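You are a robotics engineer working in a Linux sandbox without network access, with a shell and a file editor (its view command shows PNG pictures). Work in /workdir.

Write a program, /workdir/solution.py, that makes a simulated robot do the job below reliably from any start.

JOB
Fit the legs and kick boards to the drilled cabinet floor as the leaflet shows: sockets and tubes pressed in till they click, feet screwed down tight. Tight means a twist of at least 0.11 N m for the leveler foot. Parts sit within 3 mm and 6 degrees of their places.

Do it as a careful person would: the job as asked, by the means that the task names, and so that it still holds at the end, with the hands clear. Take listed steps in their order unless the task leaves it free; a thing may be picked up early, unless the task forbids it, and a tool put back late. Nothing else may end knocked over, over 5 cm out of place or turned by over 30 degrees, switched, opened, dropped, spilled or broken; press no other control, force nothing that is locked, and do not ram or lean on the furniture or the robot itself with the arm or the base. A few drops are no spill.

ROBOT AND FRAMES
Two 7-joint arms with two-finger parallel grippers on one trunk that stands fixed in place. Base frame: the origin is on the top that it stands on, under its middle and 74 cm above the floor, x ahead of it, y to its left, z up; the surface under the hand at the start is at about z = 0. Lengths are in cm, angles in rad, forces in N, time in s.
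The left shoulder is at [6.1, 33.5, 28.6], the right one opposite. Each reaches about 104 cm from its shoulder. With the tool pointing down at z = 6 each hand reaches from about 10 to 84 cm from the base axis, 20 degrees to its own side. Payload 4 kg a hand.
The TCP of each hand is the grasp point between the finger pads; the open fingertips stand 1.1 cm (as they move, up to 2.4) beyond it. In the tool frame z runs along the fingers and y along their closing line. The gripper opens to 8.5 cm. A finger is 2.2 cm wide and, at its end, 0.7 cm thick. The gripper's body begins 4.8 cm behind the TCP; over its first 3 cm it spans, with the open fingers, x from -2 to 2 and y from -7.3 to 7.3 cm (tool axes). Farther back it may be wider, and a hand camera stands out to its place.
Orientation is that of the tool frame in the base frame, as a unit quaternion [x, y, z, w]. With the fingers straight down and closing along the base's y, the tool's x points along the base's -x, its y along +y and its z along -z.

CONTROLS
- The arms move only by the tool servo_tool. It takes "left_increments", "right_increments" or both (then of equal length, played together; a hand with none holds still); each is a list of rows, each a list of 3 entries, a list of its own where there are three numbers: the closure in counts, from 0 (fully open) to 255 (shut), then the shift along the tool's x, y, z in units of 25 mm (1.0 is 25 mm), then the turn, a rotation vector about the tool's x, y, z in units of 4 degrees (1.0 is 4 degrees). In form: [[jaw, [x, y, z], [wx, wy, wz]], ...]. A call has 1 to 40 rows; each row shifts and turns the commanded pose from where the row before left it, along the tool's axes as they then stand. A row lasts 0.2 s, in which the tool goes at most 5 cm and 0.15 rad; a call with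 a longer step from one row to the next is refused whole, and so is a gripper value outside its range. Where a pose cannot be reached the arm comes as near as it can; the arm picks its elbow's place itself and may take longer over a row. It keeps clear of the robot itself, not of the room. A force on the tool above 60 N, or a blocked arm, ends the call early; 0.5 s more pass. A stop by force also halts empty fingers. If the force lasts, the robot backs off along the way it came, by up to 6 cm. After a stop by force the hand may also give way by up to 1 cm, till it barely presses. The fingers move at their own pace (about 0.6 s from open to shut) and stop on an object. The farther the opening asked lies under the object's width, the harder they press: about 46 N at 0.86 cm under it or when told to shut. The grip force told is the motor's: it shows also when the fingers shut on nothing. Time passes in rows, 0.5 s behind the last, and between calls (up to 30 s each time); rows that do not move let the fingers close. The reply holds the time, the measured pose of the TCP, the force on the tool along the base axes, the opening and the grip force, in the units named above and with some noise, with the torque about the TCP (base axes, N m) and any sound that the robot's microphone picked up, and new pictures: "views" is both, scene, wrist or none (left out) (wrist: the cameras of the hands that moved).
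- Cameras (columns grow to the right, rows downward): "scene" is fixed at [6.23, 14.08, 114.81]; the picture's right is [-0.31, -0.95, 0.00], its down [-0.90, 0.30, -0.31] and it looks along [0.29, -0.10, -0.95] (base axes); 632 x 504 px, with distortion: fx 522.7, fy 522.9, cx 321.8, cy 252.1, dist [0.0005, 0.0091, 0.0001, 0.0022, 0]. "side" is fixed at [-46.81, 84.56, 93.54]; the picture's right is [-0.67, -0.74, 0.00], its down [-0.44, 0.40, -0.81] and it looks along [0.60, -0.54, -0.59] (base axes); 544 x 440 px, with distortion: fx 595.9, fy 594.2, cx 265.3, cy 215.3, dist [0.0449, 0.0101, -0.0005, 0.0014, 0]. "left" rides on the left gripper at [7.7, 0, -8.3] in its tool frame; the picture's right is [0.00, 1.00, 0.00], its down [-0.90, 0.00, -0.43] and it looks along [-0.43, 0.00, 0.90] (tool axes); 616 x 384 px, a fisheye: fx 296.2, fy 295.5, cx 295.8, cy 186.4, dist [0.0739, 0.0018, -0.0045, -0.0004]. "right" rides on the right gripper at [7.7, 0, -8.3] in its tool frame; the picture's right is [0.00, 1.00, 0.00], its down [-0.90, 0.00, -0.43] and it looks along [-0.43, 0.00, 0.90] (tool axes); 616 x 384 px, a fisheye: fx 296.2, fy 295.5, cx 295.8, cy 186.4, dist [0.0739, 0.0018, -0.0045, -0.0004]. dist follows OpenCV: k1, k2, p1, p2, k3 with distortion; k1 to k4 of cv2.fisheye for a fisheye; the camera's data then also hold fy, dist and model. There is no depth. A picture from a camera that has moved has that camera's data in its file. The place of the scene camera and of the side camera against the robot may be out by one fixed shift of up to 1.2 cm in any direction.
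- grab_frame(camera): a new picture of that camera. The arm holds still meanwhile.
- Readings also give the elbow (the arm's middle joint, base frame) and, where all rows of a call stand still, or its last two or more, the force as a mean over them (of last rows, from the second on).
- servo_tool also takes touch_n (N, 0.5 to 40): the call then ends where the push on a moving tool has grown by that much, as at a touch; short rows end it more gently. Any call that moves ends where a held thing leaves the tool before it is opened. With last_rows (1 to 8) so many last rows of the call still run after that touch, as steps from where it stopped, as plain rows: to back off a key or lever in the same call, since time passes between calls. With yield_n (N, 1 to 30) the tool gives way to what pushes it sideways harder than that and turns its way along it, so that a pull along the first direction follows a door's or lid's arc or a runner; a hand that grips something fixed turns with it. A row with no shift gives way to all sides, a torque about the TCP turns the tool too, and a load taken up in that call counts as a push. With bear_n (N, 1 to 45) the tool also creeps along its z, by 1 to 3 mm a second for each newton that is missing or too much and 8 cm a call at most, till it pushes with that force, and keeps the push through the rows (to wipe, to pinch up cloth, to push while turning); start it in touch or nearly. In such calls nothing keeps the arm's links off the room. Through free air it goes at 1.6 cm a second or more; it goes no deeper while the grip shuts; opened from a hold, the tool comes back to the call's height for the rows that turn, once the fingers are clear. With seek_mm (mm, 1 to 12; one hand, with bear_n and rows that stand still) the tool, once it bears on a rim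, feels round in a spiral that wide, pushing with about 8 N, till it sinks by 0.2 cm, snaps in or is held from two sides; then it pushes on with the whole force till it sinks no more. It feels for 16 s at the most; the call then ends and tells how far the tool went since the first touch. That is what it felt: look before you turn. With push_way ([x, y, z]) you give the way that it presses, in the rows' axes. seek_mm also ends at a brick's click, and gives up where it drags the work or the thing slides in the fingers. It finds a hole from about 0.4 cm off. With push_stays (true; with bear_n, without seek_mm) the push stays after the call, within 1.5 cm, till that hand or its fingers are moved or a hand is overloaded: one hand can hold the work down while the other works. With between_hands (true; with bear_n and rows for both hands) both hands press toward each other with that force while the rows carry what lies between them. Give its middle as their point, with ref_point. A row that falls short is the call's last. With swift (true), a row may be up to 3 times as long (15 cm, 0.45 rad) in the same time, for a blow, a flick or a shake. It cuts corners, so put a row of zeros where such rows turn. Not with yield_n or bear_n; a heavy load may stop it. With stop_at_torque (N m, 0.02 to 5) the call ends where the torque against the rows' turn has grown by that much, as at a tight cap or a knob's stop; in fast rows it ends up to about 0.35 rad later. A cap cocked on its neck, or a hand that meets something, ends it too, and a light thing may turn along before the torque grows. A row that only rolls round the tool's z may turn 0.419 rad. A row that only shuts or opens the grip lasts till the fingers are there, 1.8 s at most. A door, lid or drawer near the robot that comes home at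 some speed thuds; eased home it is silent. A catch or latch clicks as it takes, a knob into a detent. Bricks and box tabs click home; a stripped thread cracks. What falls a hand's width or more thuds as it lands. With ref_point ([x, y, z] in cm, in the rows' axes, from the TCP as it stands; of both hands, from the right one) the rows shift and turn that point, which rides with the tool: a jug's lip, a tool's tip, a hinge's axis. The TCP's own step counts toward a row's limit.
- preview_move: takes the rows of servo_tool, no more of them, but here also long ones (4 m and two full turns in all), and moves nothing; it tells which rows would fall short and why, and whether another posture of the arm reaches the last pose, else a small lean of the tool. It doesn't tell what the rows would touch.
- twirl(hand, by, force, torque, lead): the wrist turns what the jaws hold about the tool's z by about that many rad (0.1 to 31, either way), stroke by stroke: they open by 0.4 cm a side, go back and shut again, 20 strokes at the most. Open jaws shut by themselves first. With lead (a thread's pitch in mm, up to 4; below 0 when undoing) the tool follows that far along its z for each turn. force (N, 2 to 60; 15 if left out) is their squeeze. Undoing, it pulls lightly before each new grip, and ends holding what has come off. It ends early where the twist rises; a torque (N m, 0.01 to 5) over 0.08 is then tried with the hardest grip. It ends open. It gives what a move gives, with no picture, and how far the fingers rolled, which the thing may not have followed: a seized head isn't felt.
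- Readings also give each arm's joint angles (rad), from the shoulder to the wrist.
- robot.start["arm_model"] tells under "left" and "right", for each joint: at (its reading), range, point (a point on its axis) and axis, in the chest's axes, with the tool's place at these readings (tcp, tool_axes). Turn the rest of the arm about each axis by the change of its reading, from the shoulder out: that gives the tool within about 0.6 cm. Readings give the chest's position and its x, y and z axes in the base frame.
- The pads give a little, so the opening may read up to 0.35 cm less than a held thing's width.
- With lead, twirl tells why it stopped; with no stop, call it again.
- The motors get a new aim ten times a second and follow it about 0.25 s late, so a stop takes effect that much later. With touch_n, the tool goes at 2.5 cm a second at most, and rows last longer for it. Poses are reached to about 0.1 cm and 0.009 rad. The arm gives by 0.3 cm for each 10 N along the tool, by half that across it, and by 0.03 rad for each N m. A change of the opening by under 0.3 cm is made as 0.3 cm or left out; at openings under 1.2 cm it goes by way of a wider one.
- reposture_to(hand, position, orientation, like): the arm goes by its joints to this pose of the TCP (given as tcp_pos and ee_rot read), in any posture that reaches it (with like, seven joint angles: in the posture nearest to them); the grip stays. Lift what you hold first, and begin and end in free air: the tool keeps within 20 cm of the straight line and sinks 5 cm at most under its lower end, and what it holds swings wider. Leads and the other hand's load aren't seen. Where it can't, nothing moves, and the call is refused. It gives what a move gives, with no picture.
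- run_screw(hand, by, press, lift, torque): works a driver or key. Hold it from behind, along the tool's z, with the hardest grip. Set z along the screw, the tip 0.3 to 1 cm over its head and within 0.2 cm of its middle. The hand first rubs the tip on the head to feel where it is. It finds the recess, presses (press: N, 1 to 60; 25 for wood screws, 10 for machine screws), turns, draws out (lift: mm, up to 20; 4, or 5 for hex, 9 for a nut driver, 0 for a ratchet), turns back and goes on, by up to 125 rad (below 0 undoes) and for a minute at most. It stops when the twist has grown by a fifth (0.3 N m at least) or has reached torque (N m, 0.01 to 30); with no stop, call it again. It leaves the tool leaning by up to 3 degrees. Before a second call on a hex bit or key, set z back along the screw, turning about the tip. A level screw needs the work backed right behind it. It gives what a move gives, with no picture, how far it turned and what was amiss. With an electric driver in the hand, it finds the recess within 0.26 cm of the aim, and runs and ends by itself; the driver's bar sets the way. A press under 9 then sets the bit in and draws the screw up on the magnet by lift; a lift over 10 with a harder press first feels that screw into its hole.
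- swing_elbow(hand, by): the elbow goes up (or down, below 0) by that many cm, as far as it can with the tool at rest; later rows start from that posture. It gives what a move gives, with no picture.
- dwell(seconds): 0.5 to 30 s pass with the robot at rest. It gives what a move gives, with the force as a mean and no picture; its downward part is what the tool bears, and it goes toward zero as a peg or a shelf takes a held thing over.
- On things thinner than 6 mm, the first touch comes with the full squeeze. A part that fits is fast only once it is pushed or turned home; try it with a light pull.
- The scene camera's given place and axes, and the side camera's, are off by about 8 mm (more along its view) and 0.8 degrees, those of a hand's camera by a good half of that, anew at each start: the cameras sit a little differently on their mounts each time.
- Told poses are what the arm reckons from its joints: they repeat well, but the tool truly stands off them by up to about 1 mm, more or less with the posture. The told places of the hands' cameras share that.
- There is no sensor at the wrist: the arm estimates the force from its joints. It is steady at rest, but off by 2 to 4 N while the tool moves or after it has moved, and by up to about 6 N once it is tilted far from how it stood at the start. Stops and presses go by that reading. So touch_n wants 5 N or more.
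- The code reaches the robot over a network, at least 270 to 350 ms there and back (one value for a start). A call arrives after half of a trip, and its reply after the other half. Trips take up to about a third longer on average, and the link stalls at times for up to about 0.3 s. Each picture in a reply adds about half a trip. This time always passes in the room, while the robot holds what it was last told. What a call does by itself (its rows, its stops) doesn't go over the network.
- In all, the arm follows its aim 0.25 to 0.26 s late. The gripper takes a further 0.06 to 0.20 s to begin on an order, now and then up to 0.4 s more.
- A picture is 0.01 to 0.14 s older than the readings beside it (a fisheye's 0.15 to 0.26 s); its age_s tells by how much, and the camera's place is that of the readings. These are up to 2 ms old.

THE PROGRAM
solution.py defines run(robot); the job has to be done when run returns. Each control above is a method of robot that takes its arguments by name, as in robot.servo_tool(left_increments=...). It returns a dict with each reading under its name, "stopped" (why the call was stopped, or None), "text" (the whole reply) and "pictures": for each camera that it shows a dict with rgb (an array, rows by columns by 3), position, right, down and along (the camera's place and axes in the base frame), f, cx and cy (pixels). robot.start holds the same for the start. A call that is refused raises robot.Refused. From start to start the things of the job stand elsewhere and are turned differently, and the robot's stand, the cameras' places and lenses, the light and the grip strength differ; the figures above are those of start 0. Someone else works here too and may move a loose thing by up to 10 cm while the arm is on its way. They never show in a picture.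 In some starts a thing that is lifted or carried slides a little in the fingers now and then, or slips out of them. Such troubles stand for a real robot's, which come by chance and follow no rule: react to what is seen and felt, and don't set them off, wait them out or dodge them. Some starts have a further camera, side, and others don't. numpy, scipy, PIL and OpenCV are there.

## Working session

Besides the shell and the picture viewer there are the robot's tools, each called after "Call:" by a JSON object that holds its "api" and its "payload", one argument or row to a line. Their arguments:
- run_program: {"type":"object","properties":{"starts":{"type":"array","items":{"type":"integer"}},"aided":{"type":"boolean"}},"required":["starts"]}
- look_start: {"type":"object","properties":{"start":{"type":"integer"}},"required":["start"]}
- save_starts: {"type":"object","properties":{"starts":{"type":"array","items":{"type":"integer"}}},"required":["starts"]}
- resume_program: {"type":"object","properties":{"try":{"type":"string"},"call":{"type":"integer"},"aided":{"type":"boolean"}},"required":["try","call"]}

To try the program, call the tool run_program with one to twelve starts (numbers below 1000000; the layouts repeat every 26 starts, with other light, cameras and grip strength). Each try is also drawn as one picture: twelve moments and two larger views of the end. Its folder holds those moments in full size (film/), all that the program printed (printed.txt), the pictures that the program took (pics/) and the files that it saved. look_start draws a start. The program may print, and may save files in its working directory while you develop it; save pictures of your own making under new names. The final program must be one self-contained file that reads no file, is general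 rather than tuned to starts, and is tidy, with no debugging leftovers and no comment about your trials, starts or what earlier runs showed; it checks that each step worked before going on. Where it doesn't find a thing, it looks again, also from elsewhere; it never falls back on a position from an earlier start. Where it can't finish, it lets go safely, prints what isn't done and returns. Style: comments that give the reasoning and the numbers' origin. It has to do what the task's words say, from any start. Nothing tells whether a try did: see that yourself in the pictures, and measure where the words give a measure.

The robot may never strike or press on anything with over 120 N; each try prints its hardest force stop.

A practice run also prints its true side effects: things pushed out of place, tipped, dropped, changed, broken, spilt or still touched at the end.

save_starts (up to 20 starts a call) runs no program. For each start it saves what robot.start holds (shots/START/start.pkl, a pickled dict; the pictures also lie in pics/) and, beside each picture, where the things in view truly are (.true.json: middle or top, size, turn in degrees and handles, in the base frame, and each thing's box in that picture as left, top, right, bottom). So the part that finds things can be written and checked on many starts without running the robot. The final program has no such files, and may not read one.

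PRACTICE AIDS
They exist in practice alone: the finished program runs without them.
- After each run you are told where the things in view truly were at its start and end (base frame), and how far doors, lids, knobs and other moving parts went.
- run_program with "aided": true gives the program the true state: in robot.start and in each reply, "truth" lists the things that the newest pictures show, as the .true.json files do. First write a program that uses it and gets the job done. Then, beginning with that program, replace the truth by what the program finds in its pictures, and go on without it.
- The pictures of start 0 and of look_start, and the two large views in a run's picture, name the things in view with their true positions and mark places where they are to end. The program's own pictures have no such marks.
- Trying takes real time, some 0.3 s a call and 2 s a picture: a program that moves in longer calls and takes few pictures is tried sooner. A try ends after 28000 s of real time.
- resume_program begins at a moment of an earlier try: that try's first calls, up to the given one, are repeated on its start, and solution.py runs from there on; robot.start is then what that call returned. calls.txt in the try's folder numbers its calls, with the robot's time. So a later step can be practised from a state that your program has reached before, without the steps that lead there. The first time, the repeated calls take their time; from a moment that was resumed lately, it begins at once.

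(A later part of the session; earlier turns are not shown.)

View /workdir/v/a.png

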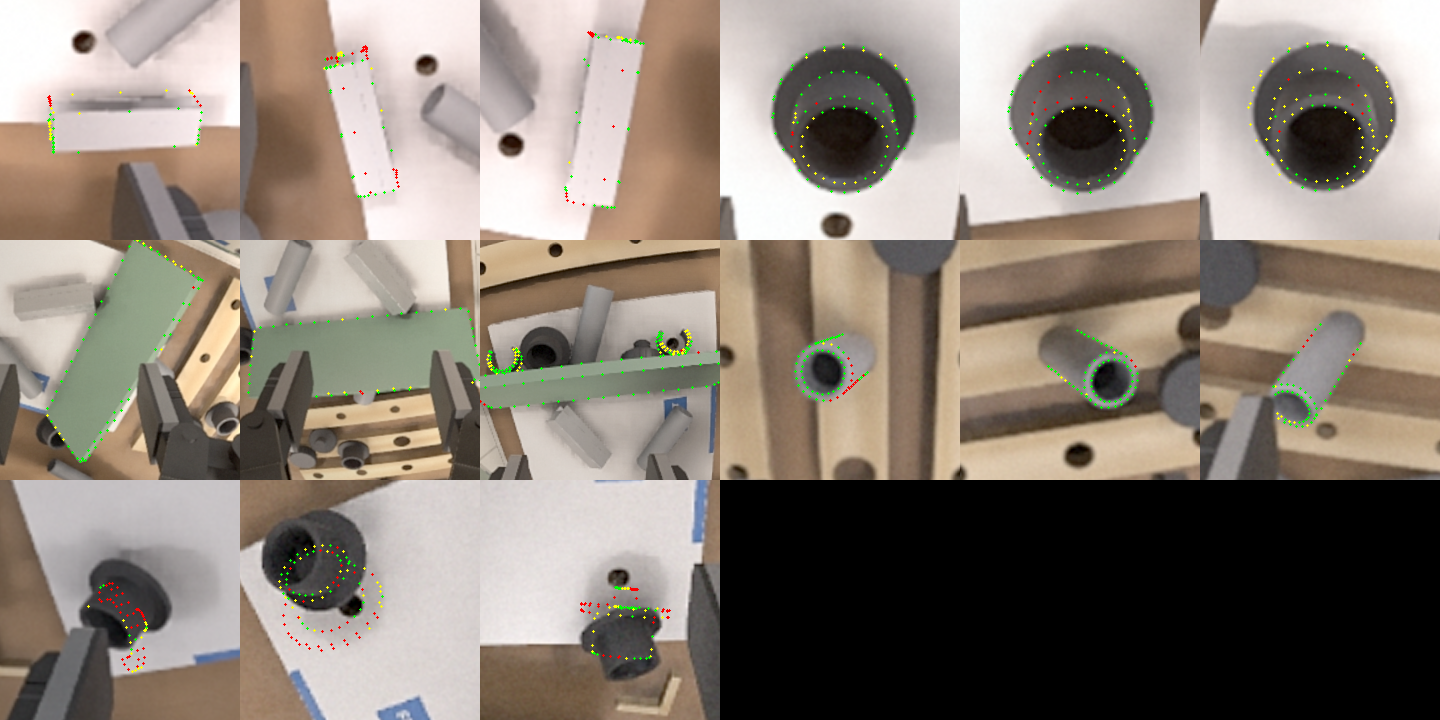

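```bash
cd /workdir && wc src/* && cat src/p0* src/p1*
```

```text
    16     74    475 src/p0_head.py
   300   1959  13391 src/p1_shapes.py
   118   1025   6960 src/p2_arm.py
   515   3832  28907 src/p3_vision.py
   278   1719  14443 src/p4_motion.py
   221   1857  12962 src/p5_plan.py
   330   2214  17924 src/p6_bench.py
   496   3058  24938 src/p7_job.py
  2274  15738 120000 total
"""Fit legs and kick boards to a drilled cabinet floor with a two-armed robot.

The leaflet's order is kept: sockets, tubes, long board, short board with corner connector, feet.
Lengths are in cm, angles in rad, forces in N; poses are 4 x 4 matrices in the base frame.
"""
import collections
import contextlib
import functools
import itertools
import math

import cv2
import numpy as np
from scipy.sparse.csgraph import dijkstra
from scipy.spatial.transform import Rotation


# ======================================================================== poses and solids

X, Y, Z = np.eye(3)
DEG = math.pi / 180


def shift(v):
    """The pose(s) that shift by v."""
    v = np.asarray(v, float)
    pose = np.tile(np.eye(4), v.shape[:-1] + (1, 1))
    pose[..., :3, 3] = v
    return pose


def turn(axis, angle):
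    """The pose(s) that turn about a unit axis through the origin."""
    k = np.cross(np.eye(3), axis)
    angle = np.asarray(angle, float)[..., None, None]
    pose = np.tile(np.eye(4), angle.shape[:-2] + (1, 1))
    pose[..., :3, :3] += np.sin(angle) * k + (1 - np.cos(angle)) * (k @ k)
    return pose


def twist(shift_and_rotvec):
    """The pose of a shift and a rotation vector."""
    pose = shift(shift_and_rotvec[:3])
    pose[:3, :3] = Rotation.from_rotvec(shift_and_rotvec[3:]).as_matrix()
    return pose


def flat(x, y, yaw, z=0.0):
    return shift([x, y, z]) @ turn(Z, yaw)


def inv(pose):
    return np.linalg.inv(pose)


def place(pose):
    return pose[..., :3, 3]


def heading(pose):
    return math.atan2(pose[1, 0], pose[0, 0])


def carry(pose, points):
    """Points (n x 3) under a pose or under each of several."""
    return np.asarray(points) @ np.swapaxes(pose[..., :3, :3], -1, -2) + pose[..., None, :3, 3]


def length(v):
    return np.linalg.norm(v, axis=-1)


def unit(v):
    return v / np.maximum(length(v), 1e-9)[..., None]


def apart(a, b):
    """Distance and angle between two poses."""
    return length(place(a) - place(b)), Rotation.from_matrix(a[:3, :3].T @ b[:3, :3]).magnitude()


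def between(a, b, share):
    """The pose at that share of the straight way from a to b."""
    rotvec = Rotation.from_matrix(a[:3, :3].T @ b[:3, :3]).as_rotvec()
    return shift(share * (place(b) - place(a))) @ a @ twist([0, 0, 0, *(share * rotvec)])


class Solid(collections.namedtuple("Solid", "pose half round")):
    """A box or (round) a cylinder along its z, by its middle and half sizes."""

    def moved(self, pose):
        return Solid(pose @ self.pose, self.half, self.round)

    def grown(self, by):
        return Solid(self.pose, self.half + by, self.round)

    def distance(self, points):
        """Signed distance of points from the surface."""
        local = np.abs((points - place(self.pose)) @ self.pose[:3, :3])
        if self.round:
            over = np.stack([np.hypot(local[:, 0], local[:, 1]), local[:, 2]], 1) - self.half[1:]
        else:
            over = local - self.half
        return length(np.maximum(over, 0)) + np.minimum(over.max(1), 0)

    def hides(self, eye, points):
        """Which points the solid hides from the eye."""
        o = (eye - place(self.pose)) @ self.pose[:3, :3]
        d = (points - eye) @ self.pose[:3, :3] + 1e-9
        a, b = (-self.half - o) / d, (self.half - o) / d
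        enter, leave = np.minimum(a, b).max(1), np.maximum(a, b).min(1)
        if self.round:
            dd = d[:, 0] ** 2 + d[:, 1] ** 2
            middle = -(d[:, :2] @ o[:2]) / dd
            chord = np.sqrt(np.maximum(middle ** 2 - (o[:2] @ o[:2] - self.half[0] ** 2) / dd, 0))
            enter, leave = np.maximum(enter, middle - chord), np.minimum(leave, middle + chord)
        return (enter < leave) & (enter < 1) & (leave > 0)

    def pieces(self):
        """The solid cut into pieces that are short enough to look straight in a fisheye picture."""
        counts = np.ceil(self.half / 5).astype(int)
        if self.round:
            counts[:2] = 1
        half = self.half / counts
        return [Solid(self.pose @ shift((2 * np.array(index) + 1) * half - self.half), half, self.round)
                for index in np.ndindex(*counts)]

    def corners(self):
        """Points whose hull is the solid."""
        if self.round:
            around = np.arange(16) * math.pi / 8
            local = [(math.cos(a), math.sin(a), z) for z in (-1, 1) for a in around]
        else:
            local = list(itertools.product((-1, 1), repeat=3))
        return carry(self.pose, local * self.half)


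def box(x0, x1, y0, y1, z0, z1):
    low, high = np.array([x0, y0, z0], float), np.array([x1, y1, z1], float)
    return Solid(shift((low + high) / 2), np.abs(high - low) / 2, False)


def cylinder(radius, z0, z1, x=0.0, y=0.0):
    return Solid(shift([x, y, (z0 + z1) / 2]), np.array([radius, radius, (z1 - z0) / 2]), True)


def gaps(points, radii, solids, far=3.0):
    """The least gap, up to `far`, between each set of balls (n x m x 3) and the solids."""
    points, radii = points.reshape(-1, 3), np.broadcast_to(radii, points.shape[:-1])
    count, radii = radii.shape, radii.ravel()
    gap = np.full(len(points), far)
    x, y, low = points[:, 0].copy(), points[:, 1].copy(), points[:, 2] - radii - far
    for solid in solids:
        extent = np.abs(solid.pose[:3, :3]) @ solid.half
        middle = place(solid.pose)
        near = np.flatnonzero(low < middle[2] + extent[2])
        near = near[np.abs(y[near] - middle[1]) < extent[1] + far + radii[near]]
        near = near[np.abs(x[near] - middle[0]) < extent[0] + far + radii[near]]
        if len(near):
            gap[near] = np.minimum(gap[near], solid.distance(points[near]) - radii[near])
    return gap.reshape(count).min(-1)


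# ======================================================================== the kit and the bench
# Sizes were measured in calibrated hand-camera pictures and by touch. Each part's origin lies in
# the middle of the end that goes down, with z up as the part is fitted.

FLOOR_TOP = 1.8
HOLES = [(-9.5, -7.5), (9.5, -7.5), (-9.5, 7.5), (9.5, 7.5)]    # the front is the floor's -y side
PITCH = 0.4                          # of a foot's thread, which has three turns
CLIP_OUT = 3.95                      # from a board's middle plane to the axes of its clips
CLIPS = {"long board": ((-10.6, 8.4), 3.4, 4.8), "short board": ((-6.4, 8.6), 5.2, 6.6)}   # x, z, z


def board_shape(kind, half_length):
    along, z0, z1 = CLIPS[kind]
    return ([box(-half_length, half_length, -0.6, 0.6, 0, 9)]
            + [box(x - 0.7, x + 0.7, 0.6, CLIP_OUT - 1.7, z0, z1) for x in along]
            + [cylinder(1.8, z0, z1, x, CLIP_OUT) for x in along])


SHAPES = {
    "floor": [box(-15, 15, -13, 13, 0, FLOOR_TOP)],
    "socket": [cylinder(0.7, 0, 1.2), cylinder(2.8, 1.2, 1.6), cylinder(1.88, 1.6, 4.2)],
    "tube": [cylinder(1.4, 0.12, 8.98), cylinder(1.06, 0, 9.1)],     # bevelled ends, one with a bore
    "foot": [cylinder(0.9, 0, 1.6), cylinder(2.3, 1.6, 3.4)],       # the ribs of its pad stand out to 2.4
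    "long board": board_shape("long board", 13.6),
    "short board": board_shape("short board", 11.6),
    # A square core with two channels, open toward +x and +y, between fins.
    "connector": [box(-0.9, 0.9, -0.9, 0.9, 0, 9),
                  box(0.9, 1.7, -0.9, -0.7, 0, 9), box(0.9, 1.7, 0.7, 0.9, 0, 9),
                  box(-0.9, -0.7, 0.9, 1.7, 0, 9), box(0.7, 0.9, 0.9, 1.7, 0, 9)],
    "racks": [box(-16, 16, y - 2.25, y + 2.25, 0, top) for y, top in ((8, 1.4), (0, 1.4), (-7.5, 1.8))],
    # The leaflet leans back from its lower edge (the origin) on a stand behind it.
    "leaflet": [box(0, 31.2, -21, 21, -0.1, 0.1).moved(turn(Y, -60 * DEG)), box(0, 17, -21, 21, 0, 0.2)],
}
# The holes in them, as x, y and radius.
BORES = {"floor": [(x, y, 0.75) for x, y in HOLES], "socket": [(0, 0, 1.5)], "tube": [(0, 0, 1.0)],
         "racks": [(x, y, radius) for x in (-12.9, -4.3, 4.3, 12.9) for y, radius in ((8, 0.8), (0, 1.7), (-7.5, 1.0))]}
ROUND = ("socket", "tube", "foot")
BOARDS = ("long board", "short board")

# The places in the floor's frame, as the leaflet's view from above has them. The connector's core
# clears the boards' ends by only 0.05 cm, so they are set 0.12 cm off it, within the play of their clips.
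CORNER = (HOLES[0][0] - CLIP_OUT, HOLES[0][1] - CLIP_OUT)
SEATS = {
    "socket": [shift([x, y, 0.6]) for x, y in HOLES],
    "tube": [shift([x, y, 2.3]) for x, y in HOLES],
    "foot": [shift([x, y, 9.8]) for x, y in HOLES],
    "long board": [flat(1.1 + 0.12, CORNER[1], 0, FLOOR_TOP)],
    "short board": [flat(CORNER[0], 1.1 + 0.12, -math.pi / 2, FLOOR_TOP)],
    "connector": [flat(*CORNER, 0, FLOOR_TOP)],
}

# How far over its seat a part first meets what it goes into or over.
ENTRY = {"socket": 1.2, "tube": 2.5, "long board": 6.2, "short board": 4.4, "connector": 9.0, "foot": 1.6}
# How far over its seat it is let go: a foot lies on the start of its thread, and the connector
# slides down the rest by itself, as one finger is then just over a board.
PROUD = {"connector": 2.4, "foot": 1.2}

# The racks are fixed to the table. In their frame: the table's outline, the low holders for the boards
# and the connector, the next bench with its own things and leaflet, and a tripod with its crank.
TABLE = np.array([(-42, -30), (18, -30), (38, -10), (38, 70), (18, 90), (-42, 90)])
FIXTURES = ([box(x - 1.5, x + 1.5, y - 1.9, y + 1.9, 0, 1.6) for x in (-9.5, 9.5) for y in (59.8, 69.3)]
            + [box(-16.3, -15.6, 50.3, 54.5, 0, 1.1), box(-16.3, -12.3, 53.8, 54.5, 0, 1.1)]
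            + [box(-60, 30, -130, -35, 0, 8), box(-12, 18, -130, -42, 0, 29)]
            + [cylinder(7, 0, 48, -27, 108), box(-22, -13, 108, 116, 17, 30)])

# The robot's camera post (foot, plate, leaning pole) and the two columns that carry the arms.
POLE = shift([0, 0, 11]) @ turn(Y, -15.5 * DEG)
POST = [cylinder(5.3, 0, 7), cylinder(4, 7, 11), box(-13, 8, -3.2, 3.2, 9, 13), cylinder(2.4, 0, 100).moved(POLE)]
BEHIND_POST = box(-80, 0, -1, 1, 0, 100).moved(POLE)     # an arm that reaches round the back finds no way out
COLUMNS = {side: [cylinder(4.9, 0, 16, 6, y), cylinder(6.4, 16, 30, 6, y), box(-1, 6, y - 3.6, y + 3.6, 0, 9)]
           for side, y in (("left", 33), ("right", -33))}


class Thing:
    """A part or a piece of furniture; a fitted part has a seat, its pose in the floor's frame."""

    def __init__(self, kind, pose, seat=None):
        self.kind, self.pose, self.seat = kind, pose, seat
        self.score = 0.0             # how well it matched the pictures ...
        self.seen = 0.0              # ... and on how many points of its edges that rests
        self.bore = 0.0              # of a tube: the evidence that its open end is its top
        self.home = False            # it is fitted for good: clicked in, screwed tight
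        self.lost = False            # it has gone to a place not yet known
        self.tried = []              # tool poses in which a hand has gone for it
        self.offered = 0             # how often it has been brought to a seat since it was picked up

    def solids(self):
        return [solid.moved(self.pose) for solid in SHAPES[self.kind]]

    def body(self):
        return max(self.solids(), key=lambda solid: solid.half.prod())

    def points(self):
        return carry(self.pose, balls(self.kind))

    def middle(self):
        return place(self.pose @ shift([0, 0, height(self.kind) / 2]))

    def lowest(self):
        """The height of its lowest point; a board's clips are open and never reach under its edge."""
        return min(solid.corners()[:, 2].min() for solid in ([self.body()] if self.kind in BOARDS else self.solids()))

    def tilt(self):
        """In degrees from upright."""
        return math.acos(np.clip(self.pose[2, 2], -1, 1)) / DEG

    def merit(self):
        """Ranks fits: further edges raise it if they show at least half as well as the rest."""
        return self.score * math.sqrt(self.seen)


def solids_of(things):
    return [solid for thing in things for solid in thing.solids()]


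def height(kind):
    return max(solid.pose[2, 3] + solid.half[2] for solid in SHAPES[kind])


@functools.cache
def balls(kind):
    """Small balls all over a part, to check its way while it is carried."""
    points = []
    for solid in SHAPES[kind]:
        steps = [np.linspace(-h, h, 2 + int(h)) for h in solid.half]
        if solid.round:
            around = np.arange(8) * math.pi / 4
            local = [(solid.half[0] * math.cos(a), solid.half[0] * math.sin(a), z)
                     for a in around for z in steps[2]]
        else:
            local = list(itertools.product(*steps))
        points.append(carry(solid.pose, local))
    return np.vstack(points)


def resting(kind, tilt, roll=0):
    """The pose of a kind that lies on the table with its middle over the origin, tilted by degrees."""
    pose = turn(X if kind in BOARDS else Y, tilt * DEG) @ turn(Z, roll * DEG) @ shift([0, 0, -height(kind) / 2])
    return shift(-Thing(kind, pose).lowest() * Z) @ pose


def spun(pose, kind, count):
    """A pose turned about the upright through the thing's middle, in `count` equal steps."""
    middle = shift(Thing(kind, pose).middle())
    return list(middle @ turn(Z, np.arange(count) * 2 * math.pi / count) @ inv(middle) @ pose)


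# The tilts at which a kind can lie still, as follows from its shape: a socket also on peg and flange, on
# flange and collar, or on its head; a foot on stem and pad, on its rim, or on its sole; a board on its
# clips or on its face. The connector is the same with its ends exchanged.
RESTS = {"socket": (0, 29, 109.5, 180), "foot": (0, 49, 90, 180), "tube": (0, 90), "connector": (0, 90),
         "long board": (0, -36, 90), "short board": (0, -48, 90)}
END_OVER = {"tube": shift([0, 0, 9.1]) @ turn(Y, math.pi), "connector": shift([0, 0, 9]) @ turn(unit(X + Y), math.pi)}
```

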